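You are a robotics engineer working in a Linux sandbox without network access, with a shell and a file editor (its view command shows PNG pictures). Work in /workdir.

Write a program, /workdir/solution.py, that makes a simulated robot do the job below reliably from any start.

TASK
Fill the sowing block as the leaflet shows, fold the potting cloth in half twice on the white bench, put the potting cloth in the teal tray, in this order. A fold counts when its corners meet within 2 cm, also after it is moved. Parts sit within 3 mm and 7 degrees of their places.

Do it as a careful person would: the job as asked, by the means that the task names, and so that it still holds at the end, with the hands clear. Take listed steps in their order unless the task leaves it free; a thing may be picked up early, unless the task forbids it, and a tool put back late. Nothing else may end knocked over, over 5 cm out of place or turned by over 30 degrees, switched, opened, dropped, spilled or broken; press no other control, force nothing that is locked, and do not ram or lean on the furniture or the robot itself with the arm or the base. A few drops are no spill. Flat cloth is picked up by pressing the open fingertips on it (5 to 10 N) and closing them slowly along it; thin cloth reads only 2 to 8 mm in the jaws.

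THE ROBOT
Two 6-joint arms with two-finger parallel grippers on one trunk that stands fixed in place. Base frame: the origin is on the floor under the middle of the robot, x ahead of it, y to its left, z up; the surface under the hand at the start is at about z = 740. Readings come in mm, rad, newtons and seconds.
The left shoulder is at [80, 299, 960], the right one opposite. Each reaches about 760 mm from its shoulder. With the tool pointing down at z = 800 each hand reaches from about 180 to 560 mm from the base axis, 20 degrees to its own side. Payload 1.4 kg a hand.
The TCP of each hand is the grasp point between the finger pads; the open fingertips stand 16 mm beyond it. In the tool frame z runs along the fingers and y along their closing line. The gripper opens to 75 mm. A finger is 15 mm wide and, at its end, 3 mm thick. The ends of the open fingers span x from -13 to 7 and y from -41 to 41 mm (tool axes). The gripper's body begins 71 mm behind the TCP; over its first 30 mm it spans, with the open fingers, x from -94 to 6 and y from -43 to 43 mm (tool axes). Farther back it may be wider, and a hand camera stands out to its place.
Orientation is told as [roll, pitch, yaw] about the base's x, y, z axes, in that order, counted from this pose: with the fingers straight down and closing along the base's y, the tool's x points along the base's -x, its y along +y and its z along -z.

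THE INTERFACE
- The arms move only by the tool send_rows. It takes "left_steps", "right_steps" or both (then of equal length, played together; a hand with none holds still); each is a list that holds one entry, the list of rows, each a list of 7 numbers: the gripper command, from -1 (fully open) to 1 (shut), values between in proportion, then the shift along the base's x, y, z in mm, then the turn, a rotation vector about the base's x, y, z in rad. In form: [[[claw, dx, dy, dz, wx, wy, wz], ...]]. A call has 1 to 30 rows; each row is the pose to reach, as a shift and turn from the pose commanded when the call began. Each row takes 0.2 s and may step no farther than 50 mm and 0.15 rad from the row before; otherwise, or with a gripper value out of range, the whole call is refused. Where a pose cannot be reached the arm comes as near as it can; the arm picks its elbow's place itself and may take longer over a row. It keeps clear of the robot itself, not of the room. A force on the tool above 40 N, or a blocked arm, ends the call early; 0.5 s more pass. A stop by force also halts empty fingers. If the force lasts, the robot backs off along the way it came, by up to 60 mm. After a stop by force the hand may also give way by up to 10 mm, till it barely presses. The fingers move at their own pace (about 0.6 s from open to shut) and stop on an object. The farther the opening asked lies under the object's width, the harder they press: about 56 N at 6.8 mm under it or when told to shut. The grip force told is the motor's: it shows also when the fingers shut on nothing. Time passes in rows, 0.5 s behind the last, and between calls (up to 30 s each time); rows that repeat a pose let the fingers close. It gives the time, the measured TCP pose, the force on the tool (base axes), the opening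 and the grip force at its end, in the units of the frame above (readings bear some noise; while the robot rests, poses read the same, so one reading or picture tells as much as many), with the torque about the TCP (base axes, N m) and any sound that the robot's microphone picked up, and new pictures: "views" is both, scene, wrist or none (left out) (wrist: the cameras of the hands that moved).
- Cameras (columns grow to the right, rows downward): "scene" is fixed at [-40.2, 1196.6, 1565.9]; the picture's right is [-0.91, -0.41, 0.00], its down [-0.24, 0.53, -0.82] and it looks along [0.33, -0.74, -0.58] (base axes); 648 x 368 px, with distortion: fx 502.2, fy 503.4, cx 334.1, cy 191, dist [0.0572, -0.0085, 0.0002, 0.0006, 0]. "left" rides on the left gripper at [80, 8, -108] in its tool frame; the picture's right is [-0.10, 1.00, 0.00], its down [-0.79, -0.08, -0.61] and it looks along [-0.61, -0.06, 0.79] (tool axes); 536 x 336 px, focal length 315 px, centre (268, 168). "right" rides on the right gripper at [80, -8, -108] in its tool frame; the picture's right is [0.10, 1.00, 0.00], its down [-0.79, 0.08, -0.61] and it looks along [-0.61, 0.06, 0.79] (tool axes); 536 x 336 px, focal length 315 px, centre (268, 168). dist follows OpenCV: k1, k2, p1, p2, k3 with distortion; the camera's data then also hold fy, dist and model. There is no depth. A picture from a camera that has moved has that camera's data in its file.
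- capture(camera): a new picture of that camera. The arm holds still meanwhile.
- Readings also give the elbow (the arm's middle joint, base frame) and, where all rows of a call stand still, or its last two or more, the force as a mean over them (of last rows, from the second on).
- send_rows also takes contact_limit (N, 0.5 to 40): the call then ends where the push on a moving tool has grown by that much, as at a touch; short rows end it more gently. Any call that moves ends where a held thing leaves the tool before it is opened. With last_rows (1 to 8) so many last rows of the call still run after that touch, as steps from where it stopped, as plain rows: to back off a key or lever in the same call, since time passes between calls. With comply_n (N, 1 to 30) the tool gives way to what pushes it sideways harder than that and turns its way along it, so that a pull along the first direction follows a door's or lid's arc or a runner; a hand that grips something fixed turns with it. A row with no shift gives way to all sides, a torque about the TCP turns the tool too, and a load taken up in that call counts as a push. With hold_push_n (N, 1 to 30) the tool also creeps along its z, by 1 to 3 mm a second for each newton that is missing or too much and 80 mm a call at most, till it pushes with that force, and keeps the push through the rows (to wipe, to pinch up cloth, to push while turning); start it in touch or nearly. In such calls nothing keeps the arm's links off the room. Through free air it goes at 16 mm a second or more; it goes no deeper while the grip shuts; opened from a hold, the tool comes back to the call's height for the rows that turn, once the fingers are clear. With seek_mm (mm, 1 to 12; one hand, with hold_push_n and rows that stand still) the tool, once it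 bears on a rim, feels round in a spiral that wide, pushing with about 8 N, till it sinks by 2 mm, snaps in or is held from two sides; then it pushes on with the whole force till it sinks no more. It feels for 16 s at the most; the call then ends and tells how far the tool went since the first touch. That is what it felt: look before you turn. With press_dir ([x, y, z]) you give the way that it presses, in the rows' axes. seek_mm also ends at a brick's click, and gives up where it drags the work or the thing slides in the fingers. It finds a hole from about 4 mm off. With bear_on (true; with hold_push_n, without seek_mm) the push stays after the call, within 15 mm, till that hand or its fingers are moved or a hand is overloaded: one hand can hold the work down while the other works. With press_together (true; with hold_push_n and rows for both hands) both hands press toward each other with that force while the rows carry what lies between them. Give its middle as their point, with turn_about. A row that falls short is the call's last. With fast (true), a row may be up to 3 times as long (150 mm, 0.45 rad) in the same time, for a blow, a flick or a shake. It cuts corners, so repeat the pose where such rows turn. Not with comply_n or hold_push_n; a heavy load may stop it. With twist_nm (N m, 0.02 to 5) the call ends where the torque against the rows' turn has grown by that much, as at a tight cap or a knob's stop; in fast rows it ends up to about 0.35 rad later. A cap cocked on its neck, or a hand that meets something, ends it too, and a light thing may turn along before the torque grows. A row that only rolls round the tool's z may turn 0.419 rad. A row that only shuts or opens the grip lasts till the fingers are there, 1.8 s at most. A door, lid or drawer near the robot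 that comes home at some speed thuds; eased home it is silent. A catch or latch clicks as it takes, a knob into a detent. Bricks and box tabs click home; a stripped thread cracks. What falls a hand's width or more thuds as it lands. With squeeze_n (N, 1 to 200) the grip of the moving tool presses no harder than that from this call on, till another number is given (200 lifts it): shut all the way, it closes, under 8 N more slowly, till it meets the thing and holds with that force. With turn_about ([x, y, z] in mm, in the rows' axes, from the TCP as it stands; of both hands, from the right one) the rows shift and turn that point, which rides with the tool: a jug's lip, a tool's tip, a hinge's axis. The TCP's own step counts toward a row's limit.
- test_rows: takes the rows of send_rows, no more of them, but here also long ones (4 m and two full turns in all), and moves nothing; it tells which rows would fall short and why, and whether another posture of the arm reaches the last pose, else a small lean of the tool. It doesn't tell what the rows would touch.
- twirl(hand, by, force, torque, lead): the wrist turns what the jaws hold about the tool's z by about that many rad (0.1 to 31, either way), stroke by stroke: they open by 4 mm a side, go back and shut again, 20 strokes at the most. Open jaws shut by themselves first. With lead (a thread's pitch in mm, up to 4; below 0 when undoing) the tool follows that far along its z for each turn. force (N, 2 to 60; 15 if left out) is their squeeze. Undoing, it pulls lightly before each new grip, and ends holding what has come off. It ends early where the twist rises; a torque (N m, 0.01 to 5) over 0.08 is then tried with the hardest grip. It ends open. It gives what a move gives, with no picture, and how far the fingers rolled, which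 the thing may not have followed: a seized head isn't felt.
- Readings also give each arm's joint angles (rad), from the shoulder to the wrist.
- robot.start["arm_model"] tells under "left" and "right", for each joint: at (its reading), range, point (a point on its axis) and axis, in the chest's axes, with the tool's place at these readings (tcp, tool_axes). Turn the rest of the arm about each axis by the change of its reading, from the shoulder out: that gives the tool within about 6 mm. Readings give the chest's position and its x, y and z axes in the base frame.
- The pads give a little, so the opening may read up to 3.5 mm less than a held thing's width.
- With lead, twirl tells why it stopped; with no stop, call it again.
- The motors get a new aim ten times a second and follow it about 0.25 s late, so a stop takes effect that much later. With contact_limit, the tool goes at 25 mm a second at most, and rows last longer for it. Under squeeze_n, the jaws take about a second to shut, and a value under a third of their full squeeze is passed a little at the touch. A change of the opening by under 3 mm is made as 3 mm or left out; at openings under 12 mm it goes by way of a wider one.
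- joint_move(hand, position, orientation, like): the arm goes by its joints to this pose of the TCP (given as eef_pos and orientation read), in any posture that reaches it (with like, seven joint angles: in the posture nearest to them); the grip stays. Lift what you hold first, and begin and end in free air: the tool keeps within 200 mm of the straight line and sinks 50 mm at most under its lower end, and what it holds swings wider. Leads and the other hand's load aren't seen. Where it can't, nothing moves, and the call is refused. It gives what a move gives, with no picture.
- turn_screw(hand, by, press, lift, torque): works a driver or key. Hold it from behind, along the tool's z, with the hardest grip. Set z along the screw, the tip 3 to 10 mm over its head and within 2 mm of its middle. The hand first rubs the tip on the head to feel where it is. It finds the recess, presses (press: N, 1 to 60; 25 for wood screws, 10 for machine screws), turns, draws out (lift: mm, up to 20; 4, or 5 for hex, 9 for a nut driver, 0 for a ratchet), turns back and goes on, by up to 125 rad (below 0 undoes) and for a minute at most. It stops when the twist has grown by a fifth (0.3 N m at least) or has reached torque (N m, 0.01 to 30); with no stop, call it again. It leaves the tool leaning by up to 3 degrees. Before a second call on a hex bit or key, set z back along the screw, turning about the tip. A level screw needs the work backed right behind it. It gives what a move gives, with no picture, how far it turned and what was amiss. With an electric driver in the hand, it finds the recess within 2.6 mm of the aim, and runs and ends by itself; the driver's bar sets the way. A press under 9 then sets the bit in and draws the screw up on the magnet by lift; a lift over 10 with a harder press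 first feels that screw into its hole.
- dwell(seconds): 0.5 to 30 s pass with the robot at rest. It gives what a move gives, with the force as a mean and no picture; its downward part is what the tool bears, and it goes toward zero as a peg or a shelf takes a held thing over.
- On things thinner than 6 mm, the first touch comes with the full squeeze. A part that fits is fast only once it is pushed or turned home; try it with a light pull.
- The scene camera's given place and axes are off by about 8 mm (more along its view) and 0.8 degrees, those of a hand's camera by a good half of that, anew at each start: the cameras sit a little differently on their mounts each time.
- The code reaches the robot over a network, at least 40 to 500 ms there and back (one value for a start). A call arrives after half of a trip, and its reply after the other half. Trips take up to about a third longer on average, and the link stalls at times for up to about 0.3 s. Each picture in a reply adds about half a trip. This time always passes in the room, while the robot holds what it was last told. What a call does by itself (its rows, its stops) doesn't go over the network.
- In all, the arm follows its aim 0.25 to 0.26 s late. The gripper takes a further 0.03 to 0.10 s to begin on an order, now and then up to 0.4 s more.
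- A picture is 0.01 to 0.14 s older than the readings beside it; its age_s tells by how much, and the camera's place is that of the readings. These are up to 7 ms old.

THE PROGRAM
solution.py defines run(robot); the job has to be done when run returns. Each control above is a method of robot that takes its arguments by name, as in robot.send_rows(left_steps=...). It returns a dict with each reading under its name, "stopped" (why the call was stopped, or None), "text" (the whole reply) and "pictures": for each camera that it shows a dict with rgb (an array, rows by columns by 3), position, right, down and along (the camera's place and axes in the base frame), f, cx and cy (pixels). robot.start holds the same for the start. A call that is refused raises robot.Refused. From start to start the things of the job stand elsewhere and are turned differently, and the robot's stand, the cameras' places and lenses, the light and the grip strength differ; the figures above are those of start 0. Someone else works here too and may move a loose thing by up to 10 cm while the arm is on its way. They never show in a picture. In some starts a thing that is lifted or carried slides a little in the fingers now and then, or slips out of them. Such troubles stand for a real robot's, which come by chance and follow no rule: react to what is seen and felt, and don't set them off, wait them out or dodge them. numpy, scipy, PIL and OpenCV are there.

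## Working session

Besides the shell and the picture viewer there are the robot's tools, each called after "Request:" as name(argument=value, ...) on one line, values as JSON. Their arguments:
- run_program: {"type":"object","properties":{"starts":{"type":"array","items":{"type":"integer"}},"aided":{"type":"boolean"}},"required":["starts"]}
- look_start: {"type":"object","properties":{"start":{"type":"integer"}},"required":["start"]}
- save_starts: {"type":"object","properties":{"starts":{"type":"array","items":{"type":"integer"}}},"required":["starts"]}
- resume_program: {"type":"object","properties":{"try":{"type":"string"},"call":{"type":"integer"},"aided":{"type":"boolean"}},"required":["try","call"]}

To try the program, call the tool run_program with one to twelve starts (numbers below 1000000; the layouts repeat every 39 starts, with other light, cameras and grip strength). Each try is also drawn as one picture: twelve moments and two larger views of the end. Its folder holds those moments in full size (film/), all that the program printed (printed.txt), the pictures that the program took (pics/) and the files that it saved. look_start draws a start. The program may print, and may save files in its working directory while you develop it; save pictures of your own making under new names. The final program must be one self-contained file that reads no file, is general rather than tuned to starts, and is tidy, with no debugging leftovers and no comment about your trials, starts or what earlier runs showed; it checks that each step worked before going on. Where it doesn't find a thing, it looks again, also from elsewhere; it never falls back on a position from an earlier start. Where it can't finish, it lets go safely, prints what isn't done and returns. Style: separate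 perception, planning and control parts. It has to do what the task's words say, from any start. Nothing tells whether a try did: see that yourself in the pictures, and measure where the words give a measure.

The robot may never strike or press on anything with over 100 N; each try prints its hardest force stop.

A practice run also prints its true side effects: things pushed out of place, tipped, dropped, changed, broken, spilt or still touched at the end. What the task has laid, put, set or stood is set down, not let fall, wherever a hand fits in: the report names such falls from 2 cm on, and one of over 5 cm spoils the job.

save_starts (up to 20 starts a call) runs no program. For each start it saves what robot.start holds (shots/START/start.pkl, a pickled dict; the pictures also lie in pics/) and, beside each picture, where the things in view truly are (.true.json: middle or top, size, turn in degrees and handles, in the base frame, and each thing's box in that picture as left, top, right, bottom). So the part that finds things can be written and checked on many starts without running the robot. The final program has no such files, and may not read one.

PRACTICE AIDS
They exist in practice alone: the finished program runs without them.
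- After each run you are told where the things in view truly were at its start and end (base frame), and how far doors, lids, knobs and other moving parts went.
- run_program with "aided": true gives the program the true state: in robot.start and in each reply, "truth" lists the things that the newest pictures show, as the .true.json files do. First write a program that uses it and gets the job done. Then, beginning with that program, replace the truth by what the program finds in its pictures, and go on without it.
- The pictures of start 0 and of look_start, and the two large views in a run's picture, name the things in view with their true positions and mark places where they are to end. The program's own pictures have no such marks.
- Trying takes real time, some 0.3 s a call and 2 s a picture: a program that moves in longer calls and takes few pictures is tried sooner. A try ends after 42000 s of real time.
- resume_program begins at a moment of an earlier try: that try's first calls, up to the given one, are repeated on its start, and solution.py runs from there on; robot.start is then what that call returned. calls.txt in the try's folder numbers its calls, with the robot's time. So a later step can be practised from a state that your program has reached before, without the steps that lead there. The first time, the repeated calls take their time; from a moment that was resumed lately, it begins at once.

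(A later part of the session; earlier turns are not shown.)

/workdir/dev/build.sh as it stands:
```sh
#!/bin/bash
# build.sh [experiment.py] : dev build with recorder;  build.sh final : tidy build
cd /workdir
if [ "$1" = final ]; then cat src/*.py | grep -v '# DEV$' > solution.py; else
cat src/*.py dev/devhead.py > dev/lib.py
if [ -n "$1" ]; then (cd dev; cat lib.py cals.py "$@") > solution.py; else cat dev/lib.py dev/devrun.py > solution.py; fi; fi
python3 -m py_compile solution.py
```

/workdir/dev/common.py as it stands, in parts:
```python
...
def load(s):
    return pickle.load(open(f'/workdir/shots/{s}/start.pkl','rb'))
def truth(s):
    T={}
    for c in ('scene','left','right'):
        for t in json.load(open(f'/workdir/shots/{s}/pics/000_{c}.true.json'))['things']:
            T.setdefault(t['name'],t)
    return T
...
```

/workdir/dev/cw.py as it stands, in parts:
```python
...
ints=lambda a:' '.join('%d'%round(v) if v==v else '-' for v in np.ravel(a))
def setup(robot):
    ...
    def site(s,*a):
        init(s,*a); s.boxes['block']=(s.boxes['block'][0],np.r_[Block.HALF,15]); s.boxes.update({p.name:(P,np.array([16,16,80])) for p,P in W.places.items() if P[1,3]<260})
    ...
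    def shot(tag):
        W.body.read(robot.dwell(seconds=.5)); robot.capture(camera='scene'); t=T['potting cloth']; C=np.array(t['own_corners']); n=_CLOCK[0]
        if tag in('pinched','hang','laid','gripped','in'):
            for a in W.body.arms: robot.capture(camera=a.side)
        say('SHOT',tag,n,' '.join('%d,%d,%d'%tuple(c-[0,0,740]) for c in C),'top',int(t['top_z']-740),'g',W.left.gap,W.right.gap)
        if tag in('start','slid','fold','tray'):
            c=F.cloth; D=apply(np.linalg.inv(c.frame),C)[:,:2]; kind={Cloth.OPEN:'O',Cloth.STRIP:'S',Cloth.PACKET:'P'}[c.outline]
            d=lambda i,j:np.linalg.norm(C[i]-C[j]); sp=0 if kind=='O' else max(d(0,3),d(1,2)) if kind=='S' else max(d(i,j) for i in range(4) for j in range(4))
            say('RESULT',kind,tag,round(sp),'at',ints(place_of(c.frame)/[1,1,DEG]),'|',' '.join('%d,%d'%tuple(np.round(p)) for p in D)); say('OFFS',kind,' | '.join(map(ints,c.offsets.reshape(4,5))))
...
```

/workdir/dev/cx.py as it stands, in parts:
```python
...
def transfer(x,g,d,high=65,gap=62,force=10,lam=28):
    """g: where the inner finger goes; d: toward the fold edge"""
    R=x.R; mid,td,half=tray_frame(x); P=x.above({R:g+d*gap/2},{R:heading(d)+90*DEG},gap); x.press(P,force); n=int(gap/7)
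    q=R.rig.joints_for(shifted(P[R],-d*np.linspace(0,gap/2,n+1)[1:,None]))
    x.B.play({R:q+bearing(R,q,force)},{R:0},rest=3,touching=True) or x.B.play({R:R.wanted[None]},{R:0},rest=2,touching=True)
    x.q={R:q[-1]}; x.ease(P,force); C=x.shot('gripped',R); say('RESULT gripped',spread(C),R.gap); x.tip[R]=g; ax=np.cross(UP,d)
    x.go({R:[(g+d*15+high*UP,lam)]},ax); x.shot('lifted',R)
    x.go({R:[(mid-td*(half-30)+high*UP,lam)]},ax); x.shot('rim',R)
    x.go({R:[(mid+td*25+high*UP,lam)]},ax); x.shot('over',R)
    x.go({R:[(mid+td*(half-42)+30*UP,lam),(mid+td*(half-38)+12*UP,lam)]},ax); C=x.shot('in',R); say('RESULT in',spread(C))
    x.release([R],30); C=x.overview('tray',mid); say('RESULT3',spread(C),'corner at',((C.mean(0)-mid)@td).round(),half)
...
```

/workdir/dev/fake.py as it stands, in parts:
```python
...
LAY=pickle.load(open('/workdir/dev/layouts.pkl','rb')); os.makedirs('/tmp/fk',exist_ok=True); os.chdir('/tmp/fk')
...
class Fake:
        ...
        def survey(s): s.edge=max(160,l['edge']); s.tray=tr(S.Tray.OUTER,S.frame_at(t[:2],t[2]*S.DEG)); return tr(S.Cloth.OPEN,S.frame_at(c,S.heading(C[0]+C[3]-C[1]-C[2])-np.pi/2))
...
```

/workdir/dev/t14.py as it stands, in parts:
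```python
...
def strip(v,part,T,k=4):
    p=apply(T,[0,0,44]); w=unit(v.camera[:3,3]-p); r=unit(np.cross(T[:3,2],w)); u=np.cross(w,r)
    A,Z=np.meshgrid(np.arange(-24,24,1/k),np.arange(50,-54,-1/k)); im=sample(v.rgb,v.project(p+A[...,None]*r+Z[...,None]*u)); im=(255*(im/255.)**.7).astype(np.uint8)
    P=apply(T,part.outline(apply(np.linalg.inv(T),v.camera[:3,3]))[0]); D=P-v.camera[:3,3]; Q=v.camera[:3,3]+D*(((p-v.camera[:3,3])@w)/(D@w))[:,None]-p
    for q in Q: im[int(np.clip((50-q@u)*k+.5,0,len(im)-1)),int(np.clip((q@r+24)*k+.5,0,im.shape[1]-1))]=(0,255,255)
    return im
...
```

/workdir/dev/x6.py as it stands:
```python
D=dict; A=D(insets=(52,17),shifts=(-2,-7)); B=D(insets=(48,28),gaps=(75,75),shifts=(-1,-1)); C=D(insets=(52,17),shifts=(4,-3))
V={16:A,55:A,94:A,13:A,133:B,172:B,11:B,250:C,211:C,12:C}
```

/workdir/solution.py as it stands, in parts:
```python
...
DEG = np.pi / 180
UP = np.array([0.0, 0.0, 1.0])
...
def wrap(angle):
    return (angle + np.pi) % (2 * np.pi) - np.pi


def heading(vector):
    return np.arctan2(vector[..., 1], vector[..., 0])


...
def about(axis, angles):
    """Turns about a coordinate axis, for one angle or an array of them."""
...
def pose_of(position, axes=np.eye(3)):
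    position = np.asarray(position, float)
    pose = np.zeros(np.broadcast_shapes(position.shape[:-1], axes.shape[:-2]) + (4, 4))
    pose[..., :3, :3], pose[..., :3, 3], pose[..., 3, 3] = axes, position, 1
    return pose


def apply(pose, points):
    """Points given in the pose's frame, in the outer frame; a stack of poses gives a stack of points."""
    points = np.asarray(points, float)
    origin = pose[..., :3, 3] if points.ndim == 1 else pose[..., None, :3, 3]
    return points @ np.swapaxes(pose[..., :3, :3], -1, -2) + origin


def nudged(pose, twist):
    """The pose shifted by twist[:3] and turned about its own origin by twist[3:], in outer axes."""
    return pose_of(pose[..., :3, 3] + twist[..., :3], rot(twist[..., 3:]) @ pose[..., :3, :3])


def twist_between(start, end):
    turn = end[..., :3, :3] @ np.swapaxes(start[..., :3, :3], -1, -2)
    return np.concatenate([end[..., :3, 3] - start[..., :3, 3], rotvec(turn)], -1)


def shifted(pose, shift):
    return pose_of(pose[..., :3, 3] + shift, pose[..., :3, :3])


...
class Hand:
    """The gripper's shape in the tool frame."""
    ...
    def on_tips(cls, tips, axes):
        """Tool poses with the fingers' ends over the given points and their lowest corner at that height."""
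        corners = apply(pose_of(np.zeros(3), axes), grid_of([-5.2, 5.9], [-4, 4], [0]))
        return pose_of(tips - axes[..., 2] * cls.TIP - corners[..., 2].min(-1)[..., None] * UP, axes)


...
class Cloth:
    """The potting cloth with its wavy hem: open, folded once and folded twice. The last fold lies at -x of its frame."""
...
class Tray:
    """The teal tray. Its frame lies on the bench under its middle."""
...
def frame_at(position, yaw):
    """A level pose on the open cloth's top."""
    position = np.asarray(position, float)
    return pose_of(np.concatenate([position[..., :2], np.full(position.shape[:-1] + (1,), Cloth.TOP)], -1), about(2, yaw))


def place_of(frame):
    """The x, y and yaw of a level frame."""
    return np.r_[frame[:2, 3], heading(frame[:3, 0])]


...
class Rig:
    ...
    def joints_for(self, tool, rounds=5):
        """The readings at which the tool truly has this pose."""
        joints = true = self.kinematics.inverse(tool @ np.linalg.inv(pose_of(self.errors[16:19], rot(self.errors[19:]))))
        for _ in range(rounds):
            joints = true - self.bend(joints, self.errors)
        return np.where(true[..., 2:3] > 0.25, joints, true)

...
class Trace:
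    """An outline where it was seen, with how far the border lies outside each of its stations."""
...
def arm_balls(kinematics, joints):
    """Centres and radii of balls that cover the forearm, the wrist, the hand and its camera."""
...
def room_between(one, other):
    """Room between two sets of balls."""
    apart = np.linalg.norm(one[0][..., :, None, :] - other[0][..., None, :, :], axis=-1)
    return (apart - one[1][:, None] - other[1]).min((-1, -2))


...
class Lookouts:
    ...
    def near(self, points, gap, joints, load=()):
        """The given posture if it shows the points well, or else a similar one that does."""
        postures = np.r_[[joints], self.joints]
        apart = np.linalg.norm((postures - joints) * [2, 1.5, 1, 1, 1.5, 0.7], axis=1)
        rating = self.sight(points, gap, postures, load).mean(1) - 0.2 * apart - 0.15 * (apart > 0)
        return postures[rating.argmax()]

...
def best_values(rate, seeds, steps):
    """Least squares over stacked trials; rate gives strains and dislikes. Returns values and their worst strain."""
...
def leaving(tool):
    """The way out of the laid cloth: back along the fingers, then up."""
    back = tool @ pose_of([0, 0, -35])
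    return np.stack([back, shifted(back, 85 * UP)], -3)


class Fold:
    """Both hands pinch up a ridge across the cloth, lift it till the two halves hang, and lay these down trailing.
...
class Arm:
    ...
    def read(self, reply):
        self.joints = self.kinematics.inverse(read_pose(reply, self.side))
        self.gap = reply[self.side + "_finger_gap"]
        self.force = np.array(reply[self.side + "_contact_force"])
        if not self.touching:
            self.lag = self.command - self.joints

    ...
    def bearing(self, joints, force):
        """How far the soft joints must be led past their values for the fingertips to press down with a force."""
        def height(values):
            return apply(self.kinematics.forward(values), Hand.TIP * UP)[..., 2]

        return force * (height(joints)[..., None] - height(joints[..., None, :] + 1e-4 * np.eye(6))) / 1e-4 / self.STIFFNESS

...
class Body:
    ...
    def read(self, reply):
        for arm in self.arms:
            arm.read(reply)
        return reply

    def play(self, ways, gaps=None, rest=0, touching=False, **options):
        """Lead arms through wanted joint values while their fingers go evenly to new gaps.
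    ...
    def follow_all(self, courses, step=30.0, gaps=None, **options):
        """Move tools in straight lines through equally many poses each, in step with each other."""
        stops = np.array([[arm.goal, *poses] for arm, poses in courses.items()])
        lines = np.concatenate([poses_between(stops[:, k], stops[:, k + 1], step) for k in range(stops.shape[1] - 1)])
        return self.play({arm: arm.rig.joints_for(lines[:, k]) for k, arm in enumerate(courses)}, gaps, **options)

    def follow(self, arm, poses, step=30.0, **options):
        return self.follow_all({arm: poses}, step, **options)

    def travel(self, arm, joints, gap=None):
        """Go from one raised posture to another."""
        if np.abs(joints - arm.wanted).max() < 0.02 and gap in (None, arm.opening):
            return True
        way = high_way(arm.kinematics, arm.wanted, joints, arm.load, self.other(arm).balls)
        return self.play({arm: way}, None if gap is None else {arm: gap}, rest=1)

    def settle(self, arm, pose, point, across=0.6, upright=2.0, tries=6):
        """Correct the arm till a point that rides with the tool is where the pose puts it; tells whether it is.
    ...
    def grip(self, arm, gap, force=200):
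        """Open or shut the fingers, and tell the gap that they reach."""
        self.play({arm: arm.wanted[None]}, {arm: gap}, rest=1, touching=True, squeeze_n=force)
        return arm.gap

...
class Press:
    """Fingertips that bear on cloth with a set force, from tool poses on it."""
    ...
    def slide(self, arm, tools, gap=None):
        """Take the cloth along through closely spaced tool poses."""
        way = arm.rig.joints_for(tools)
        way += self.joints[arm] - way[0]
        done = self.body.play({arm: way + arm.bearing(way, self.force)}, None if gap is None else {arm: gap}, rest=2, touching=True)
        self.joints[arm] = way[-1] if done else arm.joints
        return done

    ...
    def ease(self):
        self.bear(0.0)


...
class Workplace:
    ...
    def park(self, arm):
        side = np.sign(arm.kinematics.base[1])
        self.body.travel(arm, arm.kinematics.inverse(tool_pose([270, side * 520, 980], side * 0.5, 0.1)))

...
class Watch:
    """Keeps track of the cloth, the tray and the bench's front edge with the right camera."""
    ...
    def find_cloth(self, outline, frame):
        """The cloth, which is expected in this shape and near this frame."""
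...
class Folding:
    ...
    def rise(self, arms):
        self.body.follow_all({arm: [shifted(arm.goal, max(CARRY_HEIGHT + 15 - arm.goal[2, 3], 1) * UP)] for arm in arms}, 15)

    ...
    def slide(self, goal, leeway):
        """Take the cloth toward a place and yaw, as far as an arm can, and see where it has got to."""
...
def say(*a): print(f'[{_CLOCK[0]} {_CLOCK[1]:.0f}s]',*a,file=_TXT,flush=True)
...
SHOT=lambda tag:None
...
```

```bash
cd /workdir; cat src/40_plan.py src/28_seecloth.py; sed -n 1,80p src/70_survey.py
```

```text
# ======================================================================================================
# Planning: reach, clearance, ways and viewpoints
# ======================================================================================================

CARRY_HEIGHT = 850.0


def reachable(kinematics, joints):
    return ((joints > kinematics.LIMITS[:, 0]) & (joints < kinematics.LIMITS[:, 1])).all(-1)


def segment_distance(points, start, end):
    span = end - start
    share = np.clip(((points - start) * span).sum(-1) / (span * span).sum(-1), 0, 1)
    return np.linalg.norm(points - start - span * share[..., None], axis=-1)


def body_clearance(kinematics, joints, gap=45.0):
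    """Room between the hand and the robot's trunk and the arm's own links."""
    fingers = [[x, side * (gap / 2 + y), z, radius] for side in (1, -1)
               for x, y, z, radius in ((0, 0, 10, 6), (0, 4, -18, 6), (-5, 12, -55, 11), (-9, 8, -80, 15), (-79, 8, -77, 15))]
    balls = np.array([*fingers, [90, 0, -122, 22], [45, 0, -122, 8], [-44, 0, -115, 36]])
    centres = apply(kinematics.forward(joints), balls[:, :3])
    chain = kinematics.chain(joints)[..., None, :]
    trunk = np.linalg.norm(np.maximum(np.abs(centres - TRUNK_MIDDLE) - TRUNK_HALF, 0), axis=-1)
    foot = segment_distance(centres, kinematics.base - 100 * UP, kinematics.base) - 38
    upper = segment_distance(centres, chain[..., 0, :, :], chain[..., 1, :, :]) - 42
    fore = segment_distance(centres, chain[..., 1, :, :], chain[..., 2, :, :]) - 38
    return (np.minimum.reduce([trunk, foot, upper, fore]) - balls[:, 3]).min(-1)


def arm_balls(kinematics, joints):
    """Centres and radii of balls that cover the forearm, the wrist, the hand and its camera."""
    hand = np.array([[-44, 0, -126, 48], [-79, 30, -85, 22], [-79, -30, -85, 22], [-9, 55, -80, 18], [-9, -55, -80, 18],
                     [90, 0, -122, 22], [45, 0, -122, 10], [-20, 0, -35, 32]])
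    chain = kinematics.chain(joints)
    wrist = pose_of(chain[..., 3, :], about(2, joints[..., 0]) @ about(1, joints[..., 1:4].sum(-1)))
    forearm = chain[..., 2:3, :] + np.array([[0], [0.25], [0.5], [0.75], [1]]) * (chain[..., 1:2, :] - chain[..., 2:3, :])
    centres = np.concatenate([apply(kinematics.forward(joints), hand[:, :3]), apply(wrist, [[-55, 0, -10]]), forearm], -2)
    return centres, np.r_[hand[:, 3], 43, 57, 45, 50, 58, 62]


def room_between(one, other):
    """Room between two sets of balls."""
    apart = np.linalg.norm(one[0][..., :, None, :] - other[0][..., None, :, :], axis=-1)
    return (apart - one[1][:, None] - other[1]).min((-1, -2))


def joint_way(kinematics, start, end, step=40.0):
    """Evenly spaced joint values after start up to end, in steps that one row can take."""
    poses = kinematics.forward(np.linspace(start, end, 13))
    shift = np.linalg.norm(np.diff(poses[:, :3, 3], axis=0), axis=1).max()
    turn = np.linalg.norm(rotvec(poses[1:, :3, :3] @ np.swapaxes(poses[:-1, :3, :3], 1, 2)), axis=1).max()
    return np.linspace(start, end, int(12 * max(shift / step, turn / 0.125)) + 2)[1:]


class Lookouts:
    """Postures of an arm from which its camera looks down on the bench from a safe height."""

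    def __init__(self, rig):
        self.rig, kinematics = rig, rig.kinematics
        side = np.sign(kinematics.base[1])
        table = grid_of(np.arange(220, 541, 53), side * np.arange(-40, 641, 68), (895, 940, 985, 1030),
                        np.arange(-120, 121, 20) * DEG, np.arange(-22, 45, 11) * DEG)
        joints = kinematics.inverse(tool_pose(table[:, :3], table[:, 3], table[:, 4]))
        joints = joints[reachable(kinematics, joints) & (joints[:, 2] > 0.5)]
        self.joints = joints[body_clearance(kinematics, joints) > 35]

    def sight(self, points, gap, postures=None, load=(), steep=0.55):
        """For each posture and point: 1 if seen from close by, less from afar or at a slant, 0 if hidden."""
        lens, cameras = self.rig.lens, self.rig.tool(self.joints if postures is None else postures) @ self.rig.mount
        seen = sample(lens.free_of(self.rig.mount, [*Hand.hulls(gap), *load], 18), lens.project(cameras, points))
        rays = cameras[:, None, :3, 3] - points
        distance = np.linalg.norm(rays, axis=2)
        behind_trunk = (points[:, 0] + rays[..., 0] * (860 - points[:, 2]) / rays[..., 2]) < 178
        for hull in load:
            seen *= apply(cameras @ np.linalg.inv(self.rig.mount), hull)[..., 2:].min(1) > CARRY_HEIGHT - 6
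        return seen * ~behind_trunk * soft(distance, 800, 330) * soft(rays[..., 2] / distance, 0.3, steep)

    def covering(self, points, gap, count, taken=(), load=(), steep=0.55):
        """Postures that together show the points best, each unlike the others and those taken before."""
        sight, need, chosen = self.sight(points, gap, load=load, steep=steep), np.ones(len(points)), list(taken)
        for _ in range(count):
            novelty = np.ones(len(sight))
            for joints in chosen:
                novelty *= 1 - 0.7 * np.exp(-((self.joints - joints)**2).sum(1))
            best = (sight @ need * novelty).argmax()
            need *= 1 - 0.65 * sight[best]
            chosen.append(self.joints[best])
        return chosen[len(taken):]

    def near(self, points, gap, joints, load=()):
        """The given posture if it shows the points well, or else a similar one that does."""
        postures = np.r_[[joints], self.joints]
        apart = np.linalg.norm((postures - joints) * [2, 1.5, 1, 1, 1.5, 0.7], axis=1)
        rating = self.sight(points, gap, postures, load).mean(1) - 0.2 * apart - 0.15 * (apart > 0)
        return postures[rating.argmax()]

    def spread(self, points, gap, count, taken):
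        """Postures that show nearly all of the points and lie far apart in the joints."""
        sight = self.sight(points, gap).mean(1)
        pool, chosen = self.joints[sight > 0.72 * sight.max()], list(taken)
        for _ in range(count):
            apart = np.linalg.norm((pool[:, None] - np.array(chosen)) * [1.5, 1.5, 1, 1, 1.5, 0.7], axis=2)
            chosen.append(pool[apart.min(1).argmax()])
        return chosen[len(taken):]


def shortest_tour(start, stops):
    stops, tour = list(stops), [start]
    while stops:
        tour.append(stops.pop(int(np.argmin([np.abs(stop - tour[-1]).max() for stop in stops]))))
    return tour[1:]


def high_way(kinematics, start, end, load=(), other=None):
    """Joint values from one raised posture to another, bowed to keep hand and load up and off the other arm's balls."""
    way, balls = joint_way(kinematics, start, end), np.array([*Hand.balls(40), *([*point, 0] for hull in load for point in hull)])
    bow = np.sin(np.linspace(0, np.pi, len(way) + 1)[1:, None])
    best = (-np.inf, way)
    for aside, back, out in itertools.product((0, 0.15, 0.35), (0, 0.1, 0.2, 0.35), (0, 0.25, 0.5)):
        trial = way + bow * [aside * np.sign(kinematics.base[1]), -back, 0, -out, 0, 0]
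        height = (apply(kinematics.forward(trial), balls[:, :3])[..., 2] - balls[:, 3]).min(1)
        room = min(height.min() - min(CARRY_HEIGHT, height[0], height[-1]) + 2, body_clearance(kinematics, trial).min() - 20, 0)
        if other is not None:
            apart = room_between(arm_balls(kinematics, trial), other)
            room = min(room, apart.min() - min(30, apart[0], apart[-1]) + 2)
        if room > best[0]:
            best = (room, trial)
        if room == 0:
            break
    stops = np.r_[[start], best[1]]
    return np.concatenate([joint_way(kinematics, a, b, 48) for a, b in zip(stops, stops[1:])])


# ======================================================================================================
# Perception: the bench from above, the cloth and the tray
# ======================================================================================================

class Chart:
    """Pictures laid onto a level plane: how much each spot looks like cloth, like the tray and like the bare bench.

    sights are pairs of a view and a mask of its usable pixels. Close and steep rays count most.
    """

    CELL = 2.0
    SPOTS = grid_of(np.arange(120, 860, CELL), np.arange(-720, 360, CELL)).reshape(370, 540, 2)

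    def __init__(self, sights, height):
        spots = np.dstack([self.SPOTS, np.full(self.SPOTS.shape[:2], height)])
        total, weight = 0.0, 1e-12
        for view, usable in sights:
            pixels, rays = view.project(spots), view.camera[:3, 3] - spots
            share = (sample(usable, pixels) > 0.99) * (300 / np.linalg.norm(rays, axis=2))**6 * unit(rays)[..., 2]**12
            colours = np.dstack([soft(view.red, 0.05, 0.38), soft(-view.red, 0.1, 0.4),
                                 soft(np.hypot(view.red, view.blue), 0.16, 0.08) * soft(view.light, 0.2, 0.35)])
            total, weight = total + share[..., None] * sample(colours, pixels), weight + share
        self.cloth, self.teal, self.bare = cv2.split((total / weight[..., None]).astype(np.float32))
        self.seen = (weight > 1e-7).astype(np.float32)

    def at(self, layer, points):
        return sample(layer, ((points[..., :2] - self.SPOTS[0, 0]) / self.CELL)[..., ::-1])

    def largest(self, mask):
        """The places of the mask's largest patch."""
        count, labels, stats, _ = cv2.connectedComponentsWithStats(cv2.morphologyEx(mask.astype(np.uint8), cv2.MORPH_OPEN, np.ones((3, 3))))
        return self.SPOTS[labels == 1 + stats[1:, cv2.CC_STAT_AREA].argmax()] if count > 1 else np.zeros((0, 2))

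    def borders(self, layer, points, normals, reach=30):
        """How far out along its normal from each point the layer ends; not a number where that is not seen."""
        steps = np.arange(-reach, reach) + 0.5
        across = np.cross(normals, UP)[:, None, None] * np.array([-4, 0, 4])[:, None, None]
        lines = points[:, None, None] + normals[:, None, None] * steps[:, None] + across
        values, seen = self.at(layer, lines).mean(1), self.at(self.seen, lines).min(1) > 0.99
        first = ((values < 0.5) | ~seen).argmax(1)
        near = np.abs(np.arange(len(steps)) + 0.5 - first[:, None]) < 4
        offsets = first - 4 + (values * near).sum(1) - reach
        return np.where((first >= 4) & (seen | ~near).all(1), offsets, np.nan)

    def fit(self, layer, outline, frame):
        """Move a level frame till the outline lies on the layer's border."""
        slopes = np.c_[outline.normals[:, :2], np.cross(outline.points, outline.normals)[:, 2] / 100]
        for reach in (50, 40, 30):
            offsets = self.borders(layer, apply(frame, outline.points), outline.normals @ frame[:3, :3].T, reach)
            known = ~np.isnan(offsets)
            step = least_squares(lambda step: np.r_[slopes[known] @ step - offsets[known], step / 20], np.zeros(3), loss="soft_l1", f_scale=2).x
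            frame = frame @ pose_of([*step[:2], 0], about(2, step[2] / 100))
        return Trace(outline, frame, offsets - slopes @ step)

    def find(self, layer, outline, edge, yaw=None):
        """The outline fitted to the layer's largest patch on the bench, turned about as given or else as fits best."""
        places = self.largest((layer > 0.7) & (self.SPOTS[..., 0] > edge))
        if len(places) * self.CELL**2 < 6000:
            return None
        middle, _, angle = cv2.minAreaRect(places.astype(np.float32))
        yaws = angle * DEG + np.arange(4) * np.pi / 2
        if yaw is not None:
            yaws = [yaws[np.abs(wrap(yaws - yaw)).argmin()]]
        return min((self.fit(layer, outline, frame_at(middle, turn)) for turn in yaws), key=lambda trace: trace.misfit)

    def front_edge(self):
        """The x of the bench's front edge, as far as the robot's trunk leaves it in sight."""
        band = np.abs(self.SPOTS[0, :, 1] + 150) < 350
        bare, seen = (layer[:, band].sum(1) for layer in (self.bare, self.seen * (1 - self.teal)))
        gain = np.cumsum(0.35 * seen - bare)[self.SPOTS[:, 0, 0] < 400]
        return max(self.SPOTS[gain.argmax(), 0, 0], TRUNK_HALF[0])


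@dataclass
class Trace:
    """An outline where it was seen, with how far the border lies outside each of its stations."""

    outline: Outline
    frame: np.ndarray
    offsets: np.ndarray

    @property
    def seen(self):
        return np.mean(~np.isnan(self.offsets))

    @property
    def misfit(self):
        return np.mean(np.minimum(np.nan_to_num(np.abs(self.offsets), nan=10), 20))

    @property
    def points(self):
        return apply(self.frame, self.outline.points + self.outline.normals * np.nan_to_num(self.offsets)[:, None])


# ======================================================================================================
# The job
# ======================================================================================================

class Workplace:
    """What is known of the things on the bench, and the looking that keeps it up to date."""

    def __init__(self, robot):
        self.body = Body(robot)
        self.left, self.right = self.body.arms
        self.lookouts = {arm: Lookouts(arm.rig) for arm in self.body.arms}
        self.block, self.places, self.seated = None, {}, []
        self.first_views = [View(robot.start["pictures"][arm.side], arm.rig, arm.joints, arm.gap) for arm in self.body.arms]

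    def park(self, arm):
        side = np.sign(arm.kinematics.base[1])
        self.body.travel(arm, arm.kinematics.inverse(tool_pose([270, side * 520, 980], side * 0.5, 0.1)))

    def look_from(self, arm, joints, gap=0.0):
        self.body.travel(arm, joints, None if arm.load else gap)
        return self.body.look(arm)

    def fit_mounts(self):
        for arm, view in zip(self.body.arms, self.first_views):
            others = iter(self.lookouts[arm].covering(np.array([[400, arm.kinematics.base[1], BENCH]]), Hand.OPEN, 3))
            while not arm.rig.fit_mount(view):
                joints = next(others, None)
                if joints is None:
                    raise Failure(f"the {arm.side} camera does not show its fingers")
                view = self.look_from(arm, joints, Hand.OPEN)

    def sight_block(self, view):
        """The empty block in a picture of a camera that may be some degrees off; None if it is not there."""
        def fits():
            if self.block is not None:
                yield align([(view, view.free)], Block.outline, self.block, spread_of(25, 4 * DEG), (9, 6, 4, 3, 2, 1.5))
                yaws = heading(self.block[:3, 0]) + np.arange(-12, 13, 3) * DEG
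                for pitch in (0, 4, -4, 8, -8):
                    view.place(pitch * DEG)
                    yield find_block(view, lambda pose: view.free, self.block[:2, 3], 60, yaws)
            for pitch in (0, 5, -5):
                view.place(pitch * DEG)
                yield find_block(view, lambda pose: view.free, np.array([590, 330]), 240, np.arange(0, 180, 4) * DEG, (0, np.pi))

        return next((fit for fit in fits() if fit.support > 0.72 and fit.count > 200), None)

    def survey(self):
        """Find the block and calibrate both arms on it; gives the left camera's pictures."""
        self.fit_mounts()
        sightings, views = [], []

        def note(view):
            views.append(view)
            fit = self.sight_block(view)
            if fit is not None:
                sightings.append(Sighting(view, fit, sightings[-1].stay if sightings else 0))
                self.block, misses = calibrate(sightings)
                if misses[-1] > 7 and len(sightings) > 1:
                    sightings[-1].stay += 1
                    self.block, misses = calibrate(sightings)
                say('block',round(fit.support,2),fit.count,'stay',sightings[-1].stay,'misses',misses.round(1))  # DEV

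        self.park(self.right)
        area = grid_of(np.arange(450, 760, 40), np.arange(120, 600, 40), [Block.TOP])
        for joints in self.lookouts[self.left].covering(area, 0.0, 5):
            if self.block is None:
                note(self.look_from(self.left, joints))
        if self.block is None:
            raise Failure("the sowing block was not found")
        for arm in self.body.arms:
            taken = [arm.joints]
            while (missing := 7 - sum(sighting.rig is arm.rig for sighting in sightings)) > 0:
                if len(taken) > 20:
                    raise Failure(f"the {arm.side} camera does not recognise the sowing block")
                postures = self.lookouts[arm].spread(apply(self.block, np.r_[Block.HOLES, Block.CORNERS]), 0.0, missing, taken)
                taken += postures
                for joints in shortest_tour(arm.joints, postures):
                    note(self.look_from(arm, joints))
```

```bash
cd /workdir
cat > dev/cj.py <<'E'
def first_fold(site, rigs, cloth, shifts=(-3, -3), reach=(126, -134), leans=(20, 20)):
    spots = apply(cloth.frame, [[shifts[0], reach[0], 0], [shifts[1], reach[1], 0]])
    fold = Fold(site, rigs, spots, np.array([-1, -1]), (48, 48), cloth.frame[:3, 0], Cloth.OPEN.half)
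    liked = np.r_[max(site.edge + 30, 320), -60, np.array([0, 12, 12, 12, 12, 0, 0, 0, 0, *leans]) * DEG]
    return fold, fold.plan(liked, np.r_[20, 70, np.array([6, 6, 6, 8, 8, 10, 10, 10, 10, 8, 8]) * DEG], 3 * DEG)

def face_tool(tips, angles, facing, gap=0.0):
    """angles: heading of the closing line, lean toward it, tilt; tips: the first finger's."""
    leaning = about(2, angles[..., 0]) @ about(1, -angles[..., 1])
    return Hand.on_tips(tips + leaning[..., 0] * np.asarray(gap)[..., None] / 2, leaning @ about(2, facing * np.pi / 2) @ about(1, np.pi - angles[..., 2]))

class Flip:
    FACINGS = (-1, 1)
    def __init__(s, site, rigs, strip, corner, tube, v):
        s.site, s.rigs, s.v = site, rigs, v
        s.yaw = heading(strip.frame[:3, 1]); s.K = frame_at(corner, s.yaw); s.T = frame_at(tube, s.yaw)
        s.D = s.K @ pose_of(np.zeros(3), about(2, 45 * DEG)); s.width = np.linalg.norm((corner - tube)[:2])
    def beak(s, values, heights):
        g = s.v['g0']; P = s.D @ pose_of([g / 2 + s.v['inset'] * 2**.5, 0, 0]); f = s.v['bf']
        axes = P[:3, :3] @ about(2, (f < 0) * np.pi) @ about(1, np.pi + f * values[..., 18:19] + 0 * np.array(heights))
        return Hand.on_tips(P[:3, 3] + np.outer(heights, UP), axes)
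    def angles(s, values, hand, weights):
        return np.asarray(weights) @ values[..., 9 * hand:9 * hand + 9].reshape(values.shape[:-1] + (3, 3)) + [s.yaw, 0, 0]
    def take(s, values, tip=None):
        G, b = s.v['G'], s.v['bite']; D = s.D if tip is None else pose_of(tip, s.D[:3, :3])
        st = np.array([[-55, 110, G], [-35, 35, G], [-25, 0, G], [b, 0, G], [b, 2, 0]], float)
        return face_tool(apply(D, st[:, :2] @ [[1, 0, 0], [0, 0, 1]]), s.angles(values, 1, [[1, 0, 0]] * len(st)), 1, st[:, 2])
    def clamp(s, values):
        G = s.v['GT']; a = s.angles(values, 0, [[1, 0, 0]] * 4); way = about(2, a[..., 0])[..., 0]
        st = np.array([[-s.v['out'], 110, G], [-s.v['out'], 40, G], [-s.v['out'], 0, G], [s.v['meet'], 0, 0]], float)
        return face_tool(apply(s.T, [s.v['along'], 0, 0]) + way * st[:, :1] + st[:, 1:2] * UP, a, -1, st[:, 2])
    def carry(s, values, shares, ends=None):
        """shares: 0 start, 1 hang, 2 end"""
        shares = np.asarray(shares, float); w = np.stack([np.interp(shares, [0, 1, 2], e) for e in np.eye(3)], -1); out = []
        H = s.v['H']; x = values[..., 19:20]; ahead = s.K[:3, 0]
        starts = [apply(s.T, [s.v['along'], -s.v['meet'], 0]), apply(s.D, [s.v['bite'], 0, 2])]
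        for hand in (0, 1):
            a = starts[hand] + 0 * x; b = a + ahead * x + H * UP
            c = a + ahead * (x + 324 - H - 5 - 22) + 8 * UP if ends is None else ends[hand] + 0 * x
            out.append(face_tool(w @ np.stack([a, b, c], -2), s.angles(values, hand, w), s.FACINGS[hand]))
        return out
    def strains(s, values):
        L, R = s.rigs; carry = s.carry(values, np.linspace(0, 2, 7)); take = s.take(values)
        sb, jb = s.site.strains(L, s.beak(values, [0, 110]), 75); st, jt = s.site.strains(R, take, s.v['G']); sc, jc = s.site.strains(L, s.clamp(values), s.v['GT'])
        (sl, jl), (sr, jr) = [s.site.strains(rig, np.concatenate([c, shifted(c[:, -1:], 110 * UP)], 1), 20) for rig, c in zip(s.rigs, carry)]
        room = lambda a, b: room_between(arm_balls(L.kinematics, a), arm_balls(R.kinematics, b))
        s.parts = dict(beak=sb, take=st, clamp=sc, left=sl, right=sr, r1=(-5 - room(jb[:, :1], jt)) / 4, r2=(15 - room(jc, jt[:, -1:])) / 4, r3=(15 - room(jl, jr)) / 4)
        s.J = dict(beak=jb, take=jt, clamp=jc, left=jl, right=jr)
        return np.concatenate([np.maximum(p, 0).reshape(len(values), -1) for p in s.parts.values()], 1)
    def plan(s):
        v = s.v; liked = np.r_[np.array([*v['La'], 0, 0, 25, *v['Le'], 45, v['lean'], 0, 0, 0, 25, -45, -25, 0, v['bt']]) * DEG, 10]
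        leeway = np.r_[np.array([6, 2, 8, 20, 20, 15, 12, 12, 15, 8, 4, 8, 20, 20, 15, 12, 12, 15, 8]) * DEG, 30]
        s.values, strain = best_values(lambda x: (s.strains(x), (x - liked) / leeway), [liked], leeway); return strain
    def tell(s):
        s.strains(s.values[None]); return ints(s.values / np.r_[[DEG] * 19, 1]) + ' ' + ' '.join('%s%s=%.1f' % (k, np.unravel_index(p.argmax(), p.shape)[1:], p.max()) for k, p in s.parts.items() if p.max() > .5).replace('np.int64', '')

BASE = dict(g0=75, g1=50, inset=9, bf=-1, bt=35, F=8, G=45, bite=14, lean=38, GT=36, out=10, meet=6, along=10, H=145, La=(-65, 0, 0), Le=(60, -30, 0), goal=(470, -20))
def corners(F): return np.array(F.robot.T['potting cloth']['own_corners'])
def flip_for(F, v):
    c = F.cloth; P = apply(np.linalg.inv(c.frame), c.points)
    K = apply(c.frame, [P[0, 0], P[19, 1], 0]); T = apply(c.frame, [P[14, 0], P[15, 1], 0])
    flip = Flip(F.watch.site, F.rigs, c, K, T, v); return flip, flip.plan()
def classic(F, v):
    b = F.body; L, R = b.arms; goal = np.array([max(F.watch.edge + 175, v['goal'][0]), v['goal'][1], -90 * DEG])
    for attempt in range(5):
        miss = place_of(F.cloth.frame) - goal
        if abs(wrap(miss[2])) < 10 * DEG and np.abs(miss[:2]).max() < 25: break
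        F.slide(goal, [15, 15, 5 * DEG])
    flip, strain = flip_for(F, v); x = flip.values; say('RESULT plan %.1f' % strain, flip.tell())
    rel = lambda fr, idx: ' '.join(ints(p).replace(' ', ',') for p in apply(np.linalg.inv(fr), corners(F)[idx]))
    C = corners(F); near = np.argsort(np.linalg.norm(C - flip.K[:3, 3], axis=1)); far = near[2:]; near = np.sort(near[:2]); say('RESULT flat', rel(flip.D, near))
    beak, take = flip.beak(x, [110, 45, 0]), flip.take(x)
    F.workplace.park(R); b.travel(L, L.rig.joints_for(beak[0]), v['g0']); b.follow(L, beak[1:2], 20)
    press = Press(b, {L: beak[2]}, v['F']); n = int((v['g0'] - v['g1']) / 5)
    hold = lambda g: b.play({L: np.tile(press.joints[L] + L.bearing(press.joints[L], v['F']), (n, 1))}, {L: g}, rest=2, touching=True, squeeze_n=200)
    hold(v['g1']); b.travel(R, R.rig.joints_for(take[0]), v['G']); b.follow(R, take[1:2], 20, rest=1); SHOT('beak'); say('RESULT beak', rel(flip.D, near))
    P = apply(np.linalg.inv(flip.D), corners(F)[near]); take = flip.take(x, apply(flip.D, [P[:, 0].max(), P[:, 1].mean(), max(P[:, 2].min() - 12, 0)]))
    b.follow(R, [shifted(take[2], 5 * UP)], 10, rest=1); b.settle(R, shifted(take[2], 5 * UP), Hand.TIP * UP, 1.5, 2); b.follow(R, take[2:4], 5, touching=True, rest=1); SHOT('under'); say('RESULT under', rel(flip.D, near))
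    def close(arm, a, c):
        way = np.array([nudged(a, twist_between(a, c) * k) for k in np.linspace(0.125, 1, 8)]); b.play({arm: arm.rig.joints_for(way)}, {arm: 0.0}, rest=2, touching=True); b.grip(arm, 0.0)
    close(R, *take[3:]); held = lambda: ' '.join(ints(p).replace(' ', ',') for p in apply(np.linalg.inv(R.pose), corners(F)[near]) - [0, 0, 16])
    SHOT('gripped'); say('RESULT grip', R.gap, held())
    hold(v['g0']); press.ease(); b.follow(L, leaving(L.goal), 15)
    clamp = flip.clamp(x); b.travel(L, L.rig.joints_for(clamp[0]), v['GT']); b.follow(L, clamp[1:2], 20, rest=1); SHOT('over')
    press = Press(b, {L: clamp[2]}, v.get('FT', 4)); way = np.array([nudged(clamp[2], twist_between(*clamp[2:]) * k) for k in np.linspace(0, 1, 8)])
    press.slide(L, way, 0.0); b.grip(L, 0.0); press.ease()
    go = lambda sh, ends=None, **k: b.follow_all(dict(zip(b.arms, flip.carry(x, sh, ends))), 20, **k)
    go([0.15], touching=True, rest=1); SHOT('pinched'); say('RESULT lifted', L.gap, R.gap, held())
    go(np.linspace(0.3, 1, 6), rest=1); SHOT('hang'); say('RESULT hang', L.gap, R.gap, held(), 'far', rel(flip.K, far))
    def ends():
        E = frame_at(corners(F)[far].mean(0), flip.yaw); k = v['bite'] * .7; return [apply(E, [-v['along'], flip.width - v['meet'] - 3, 12]), apply(E, [-k, k, 8])]
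    e = ends(); go(np.linspace(1.1, 1.7, 7), e, rest=1); SHOT('in'); say('RESULT mid far', rel(flip.K, far))
    e = ends(); go(np.linspace(1.8, 2, 3), e, rest=1); SHOT('laid'); say('RESULT laid', L.gap, R.gap, rel(flip.K, near), 'far', rel(flip.K, far))
    for arm, out in ((L, [20, 12, 0]), (R, [17, -17, 0])):
        b.grip(arm, 16.0); b.follow(arm, [shifted(arm.goal, flip.K[:3, :3] @ out), shifted(arm.goal, flip.K[:3, :3] @ out + 25 * UP)], 8)
    F.rise(b.arms); E = frame_at(corners(F)[far].mean(0), flip.yaw)
    F.cloth = F.watch.find_cloth(Cloth.PACKET, E @ pose_of([-81, 85, 0])); SHOT('fold')
def vary(F, v):
    def run():
        F.cloth = F.watch.survey(); SHOT('start'); edge = F.watch.edge
        F.fold(first_fold, np.array([max(edge + 180, 460), -40, 0]), [15, 100, 8 * DEG], 12, Cloth.STRIP); classic(F, {**BASE, **v})
    F.run = run
E
sed -i "s/if tag in('pinched','hang','laid','gripped','in'):/if tag in('pinched','hang','laid','gripped','in','beak','under','over'):/" dev/cw.py
echo 'V={}' > dev/x6.py; dev/build.sh cw.py cj.py x6.py
cat > dev/t57.py <<'E'
import sys; sys.argv=['x']; exec(open('/workdir/dev/fake.py').read().split("if __name__")[0])
from solution import about,DEG,pose_of,Hand,apply,UP
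import time
n=16; l=LAY[n]; r=Fake(n); F=S.setup(r); W=F.workplace; F.watch.edge=160; t=l['tray']; F.watch.tray=S.Trace(S.Tray.OUTER,S.frame_at(t[:2],t[2]*S.DEG),np.zeros(20))
print(W.block[:2,3],t,{p.name:P[:2,3].round() for p,P in W.places.items() if P[1,3]<260})
for bf in(-1,1):
  for g in((440,-20),(470,-20),(470,10),(470,-60),(500,-20)):
    F.cloth=S.Trace(S.Cloth.STRIP,S.frame_at(g,-90*DEG),np.zeros(20)); t0=time.time(); flip,st=S.flip_for(F,{**S.BASE,'bf':bf}); print(bf,g,'%.1f'%st,flip.tell(),'%.1fs'%(time.time()-t0))
E
cd dev; python3 t57.py
```

```text
[498.79 245.96] [497.0, -458.0, -101.0] {'red seed tube': array([197., 170.]), 'soil tamper': array([307., 143.]), 'seedling dibber': array([312., 219.])}
-1 (440, -20) 1.9 -65 0 0 0 0 25 61 -30 3 44 29 25 0 0 25 -46 -24 3 43 5 take((2), (7))=1.9 0.6s
-1 (470, -20) 0.6 -65 0 0 0 0 25 64 -27 7 47 35 13 0 0 25 -50 -24 8 37 2 take((1), (7))=0.6 1.4s
-1 (470, 10) 0.7 -62 -1 -8 0 0 25 57 -13 5 47 35 13 0 0 25 -52 -30 9 37 -3 take((1), (7))=0.6 clamp((3), (8))=0.7 1.3s
-1 (470, -60) 0.7 -65 0 0 0 -1 25 61 -26 12 44 33 11 0 0 25 -48 -21 7 39 9 take((2), (2))=0.7 1.3s
-1 (500, -20) 0.1 -65 0 0 -2 -3 21 64 -25 10 45 38 0 0 1 25 -46 -18 10 36 -14  1.3s
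1 (440, -20) 1.7 -65 0 0 0 0 25 61 -30 3 44 28 25 0 0 25 -46 -24 3 32 5 take((2), (7))=1.7 0.4s
1 (470, -20) 0.6 -65 0 0 0 0 25 64 -27 7 47 35 12 0 0 25 -49 -24 8 32 1 take((1), (7))=0.6 1.3s
1 (470, 10) 0.7 -62 -1 -8 0 0 25 56 -14 4 46 34 13 0 0 25 -51 -29 8 32 -5 take((1), (7))=0.6 clamp((3), (8))=0.7 1.2s
1 (470, -60) 0.5 -65 0 0 0 1 25 60 -25 13 44 32 10 0 0 25 -48 -20 7 32 13 take((2), (2))=0.5 1.4s
1 (500, -20) 0.1 -65 0 0 -3 -4 20 64 -25 10 45 38 0 1 2 25 -45 -17 11 32 -11  1.3s
```

```bash
cd /workdir/dev; python3 - <<'E'
from common import *
import pickle
LAY=pickle.load(open('layouts.pkl','rb'))
for n in range(39):
    T=truth(n); l=LAY[n]; k=[x for x in T if 'leaf' in x]
    t=T[k[0]] if k else None
    print(n,'edge',int(l['edge']),'block',np.round(l['block']).astype(int),'leaf',t and (np.round(t['centre']).astype(int).tolist(),t.get('yaw_deg',t.get('turn_deg'))),'cloth',np.round(l['C'].mean(0)[:2]).astype(int),'tray',l['tray'] and np.round(l['tray']).astype(int).tolist())
E
```

```text
0 edge 153 block [530 283 -99] leaf ([243, 263, 781], None) cloth [414 -23] tray None
1 edge 203 block [525 223 -90] leaf ([545, 436, 781], None) cloth [398 -79] tray [492, -460, -71]
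2 edge 303 block [602 335 -88] leaf ([368, 426, 781], None) cloth [534  22] tray [562, -343, -69]
3 edge 253 block [620 237 -78] leaf ([466, 86, 781], None) cloth [ 518 -128] tray [581, -505, -109]
4 edge 303 block [640 317 103] leaf ([383, 324, 781], None) cloth [548 -34] tray [618, -393, -75]
5 edge 253 block [552 247 -92] leaf ([313, 382, 781], None) cloth [529 -88] tray [561, -403, -100]
6 edge 153 block [507 291  82] leaf ([390, 346, 781], None) cloth [364 -40] tray [467, -382, -116]
7 edge 253 block [617 266 -76] leaf ([475, 55, 782], None) cloth [ 527 -110] tray [419, -475, -95]
8 edge 253 block [572 481  84] leaf ([453, 252, 781], None) cloth [494   0] tray None
9 edge 153 block [547 344 -95] leaf ([276, 454, 781], None) cloth [411  20] tray [490, -358, -101]
10 edge 303 block [654 307 -89] leaf ([555, 131, 781], None) cloth [579 -87] tray [594, -419, -84]
11 edge 253 block [598 337 -72] leaf ([390, 304, 781], None) cloth [453 -92] tray [582, -432, -78]
12 edge 303 block [676 299 -73] leaf ([537, 346, 781], None) cloth [ 528 -100] tray [624, -404, -89]
13 edge 303 block [623 280 -88] leaf ([400, 163, 781], None) cloth [558 -48] tray [611, -352, -95]
14 edge 203 block [530 311  97] leaf ([412, 170, 781], None) cloth [414 -30] tray [449, -399, -76]
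15 edge 203 block [513 250 -90] leaf ([313, 337, 781], None) cloth [475 -66] tray None
16 edge 153 block [499 247 -96] leaf ([221, 356, 781], None) cloth [374 -92] tray [497, -458, -101]
17 edge 253 block [ 620  345 -100] leaf ([421, 389, 781], None) cloth [506   6] tray [577, -361, -120]
18 edge 203 block [513 250 -90] leaf ([334, 345, 781], None) cloth [414 -88] tray None
19 edge 303 block [ 643  310 -115] leaf ([422, 255, 781], None) cloth [519 -46] tray [565, -404, -120]
20 edge 253 block [619 312 -78] leaf ([493, 387, 781], None) cloth [492 -38] tray [443, -328, -88]
21 edge 253 block [612 335 -94] leaf ([392, 387, 781], None) cloth [450 -38] tray None
22 edge 153 block [ 524  335 -103] leaf ([320, 441, 781], None) cloth [400 -30] tray [417, -391, -106]
23 edge 303 block [ 634  317 -136] leaf ([358, 111, 781], None) cloth [570 -96] tray [640, -447, -96]
24 edge 153 block [531 337  89] leaf ([318, 153, 781], None) cloth [421 -38] tray [399, -340, -90]
25 edge 203 block [549 258 -95] leaf ([234, 203, 781], None) cloth [474 -96] tray [503, -412, -76]
26 edge 303 block [670 392 -77] leaf ([401, 277, 781], None) cloth [556  13] tray [475, -295, -91]
27 edge 203 block [557 412  93] leaf ([442, 290, 781], None) cloth [398  38] tray [436, -298, -105]
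28 edge 203 block [558 395 -99] leaf ([282, 235, 781], None) cloth [452  29] tray None
29 edge 253 block [637 342  97] leaf ([295, 200, 781], None) cloth [456 -22] tray [571, -371, -63]
30 edge 203 block [552 238 -86] leaf ([372, 508, 781], None) cloth [469 -84] tray [526, -365, -91]
31 edge 253 block [596 343 101] leaf ([399, 334, 781], None) cloth [500 -33] tray [477, -388, -67]
32 edge 253 block [576 399 -85] leaf ([474, 194, 781], None) cloth [506 -26] tray [563, -353, -95]
33 edge 203 block [576 253 -86] leaf ([348, 477, 781], None) cloth [464 -94] tray [389, -402, -95]
34 edge 203 block [ 552  298 -108] leaf ([413, 127, 781], None) cloth [466 -92] tray None
35 edge 303 block [615 282 -87] leaf ([506, 138, 781], None) cloth [ 498 -102] tray [642, -395, -97]
36 edge 153 block [524 271 -84] leaf ([327, 168, 781], None) cloth [366 -91] tray [344, -428, -83]
37 edge 203 block [ 576  251 -100] leaf ([391, 241, 781], None) cloth [442 -90] tray [513, -425, -58]
38 edge 253 block [637 417 -99] leaf ([562, 173, 781], None) cloth [484 -28] tray [565, -406, -94]
```

```bash
cd /workdir/dev; python3 - <<'E'
from common import *
for n in (0,1,6,9,14,15,16,22,24,25,36,3,5,13):
    T=truth(n); k=[x for x in T if 'leaf' in x and 'brush' not in x or 'instr' in x or 'sheet' in x]
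    print(n,[(x,np.round(T[x]['centre']).astype(int).tolist()) for x in k],end='; ')
print(list(T))
E
cat > x6.py <<'E'
D=dict; G=(465,-55)
V={16:D(goal=G),55:D(goal=G,g1=35),94:D(goal=G,g1=60),133:D(goal=G,g0=60,g1=40),172:D(goal=G,F=14),211:D(goal=G,inset=6,g0=50,g1=30),250:D(goal=G,bf=1,bt=30,F=5),13:D(goal=G),11:D(goal=G,La=(-60,0,0),out=8,meet=10,FT=8)}
E
cd ..; dev/build.sh cw.py cj.py x6.py; cd dev; cat > t58.py <<'E'
"""dry run of the classic fold"""
import sys; args=sys.argv[1:]; exec(open('/workdir/dev/fake.py').read().split("if __name__")[0])
from solution import DEG
tr=lambda o,f:S.Trace(o,f,np.zeros(20)); S.Watch.find_cloth=lambda s,o,f:tr(o,f); S.Watch.unmoved=lambda *a:True; S.say=lambda *a: print(*a) if str(a[0]).startswith(('RESULT plan','slide','STOP','plan')) else None
for n in map(int,args):
    l=LAY[n%39]; r=Fake(n); F=S.setup(r); S.SHOT=lambda t:None; c=l['C'].mean(0); t=l['tray']
    def survey(s): s.edge=max(160,l['edge']); s.tray=tr(S.Tray.OUTER,S.frame_at(t[:2],t[2]*DEG)); return tr(S.Cloth.OPEN,S.frame_at(c,0))
    S.Watch.survey=survey; S.corners=lambda F:S.apply(F.cloth.frame,[[84,162,0],[84,-162,0],[84,-162,0],[84,162,0]])
    S.vary(F,S.V[n]); F.run(); print(n,'done',round(r.t),'room',round(r.wr))
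E
python3 t58.py 16 13 11
```

```text
0 []; 1 []; 6 []; 9 []; 14 [('sowing leaflet', [745, 326, 873])]; 15 []; 16 []; 22 []; 24 [('sowing leaflet', [726, 252, 873])]; 25 []; 36 []; 3 []; 5 []; 13 []; ['sowing block', 'red seed tube', 'yellow seed tube', 'blue seed tube', 'green seed tube', 'purple seed tube', 'soil tamper', 'dust blower', 'leaf brush', 'dropper bottle', 'seedling dibber', 'potting cloth', 'white bench', 'teal tray']
plan 0.2 [308, -75, 1, 13, 12, 13, 12, 0, 0, 13, 1, 19, 20]
slide 1 0.9 [409.9  -57.96 -88.32 -34.53  79.62   7.38   6.14   4.81]
slide 1 0.2 [411.49 -58.8  -88.13  44.36  45.85 167.84   0.     0.  ]
slide 1 0.2 [413.12 -59.81 -87.88  43.61  28.34 167.65   0.01   0.01]
slide 1 0.2 [414.6  -59.95 -87.79  15.17  47.15  99.25   0.26   0.39]
slide 1 0.2 [416.05 -59.94 -87.69   9.97  27.19 121.47   0.44   0.44]
RESULT plan 2.6 -64 0 5 0 0 25 60 -30 0 28 19 31 0 0 25 -45 -25 0 50 10 take((2), (7))=2.6
CLOSE 73 9 11 6 |CLOSE 74 0 10 9 |Traceback (most recent call last):
  File "/workdir/dev/t58.py", line 9, in <module>
    S.vary(F,S.V[n]); F.run(); print(n,'done',round(r.t),'room',round(r.wr))
                      ~~~~~^^
  File "/workdir/solution.py", line 2417, in run
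    F.fold(first_fold, np.array([max(edge + 180, 460), -40, 0]), [15, 100, 8 * DEG], 12, Cloth.STRIP); classic(F, {**BASE, **v})
                                                                                                       ~~~~~~~^^^^^^^^^^^^^^^^^^
  File "/workdir/solution.py", line 2409, in classic
    e = ends(); go(np.linspace(1.8, 2, 3), e, rest=1); SHOT('laid'); say('RESULT laid', L.gap, R.gap, rel(flip.K, near), 'far', rel(flip.K, far))
                ~~^^^^^^^^^^^^^^^^^^^^^^^^^^^^^^^^^^^
  File "/workdir/solution.py", line 2403, in <lambda>
    go = lambda sh, ends=None, **k: b.follow_all(dict(zip(b.arms, flip.carry(x, sh, ends))), 20, **k)
                                    ~~~~~~~~~~~~^^^^^^^^^^^^^^^^^^^^^^^^^^^^^^^^^^^^^^^^^^^^^^^^^^^^^
  File "/workdir/solution.py", line 1595, in follow_all
    return self.play({arm: arm.rig.joints_for(lines[:, k]) for k, arm in enumerate(courses)}, gaps, **options)
           ~~~~~~~~~^^^^^^^^^^^^^^^^^^^^^^^^^^^^^^^^^^^^^^^^^^^^^^^^^^^^^^^^^^^^^^^^^^^^^^^^^^^^^^^^^^^^^^^^^^
  File "/workdir/solution.py", line 1576, in play
    reply = self.robot.send_rows(views="none", **steps, **options)
  File "/workdir/solution.py", line 2267, in call
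    r=getattr(s.robot,n)(**k); pickle.dump((n,k,r),s.f); s.f.flush(); _CLOCK[0]+=1; _CLOCK[1]=r.get('time_s',_CLOCK[1]); s.note(r); s.last=r
  File "<string>", line 19, in send_rows
AssertionError: ('step', 'right', np.float64(11.393792235742367), np.float64(0.1896422691219763))
```

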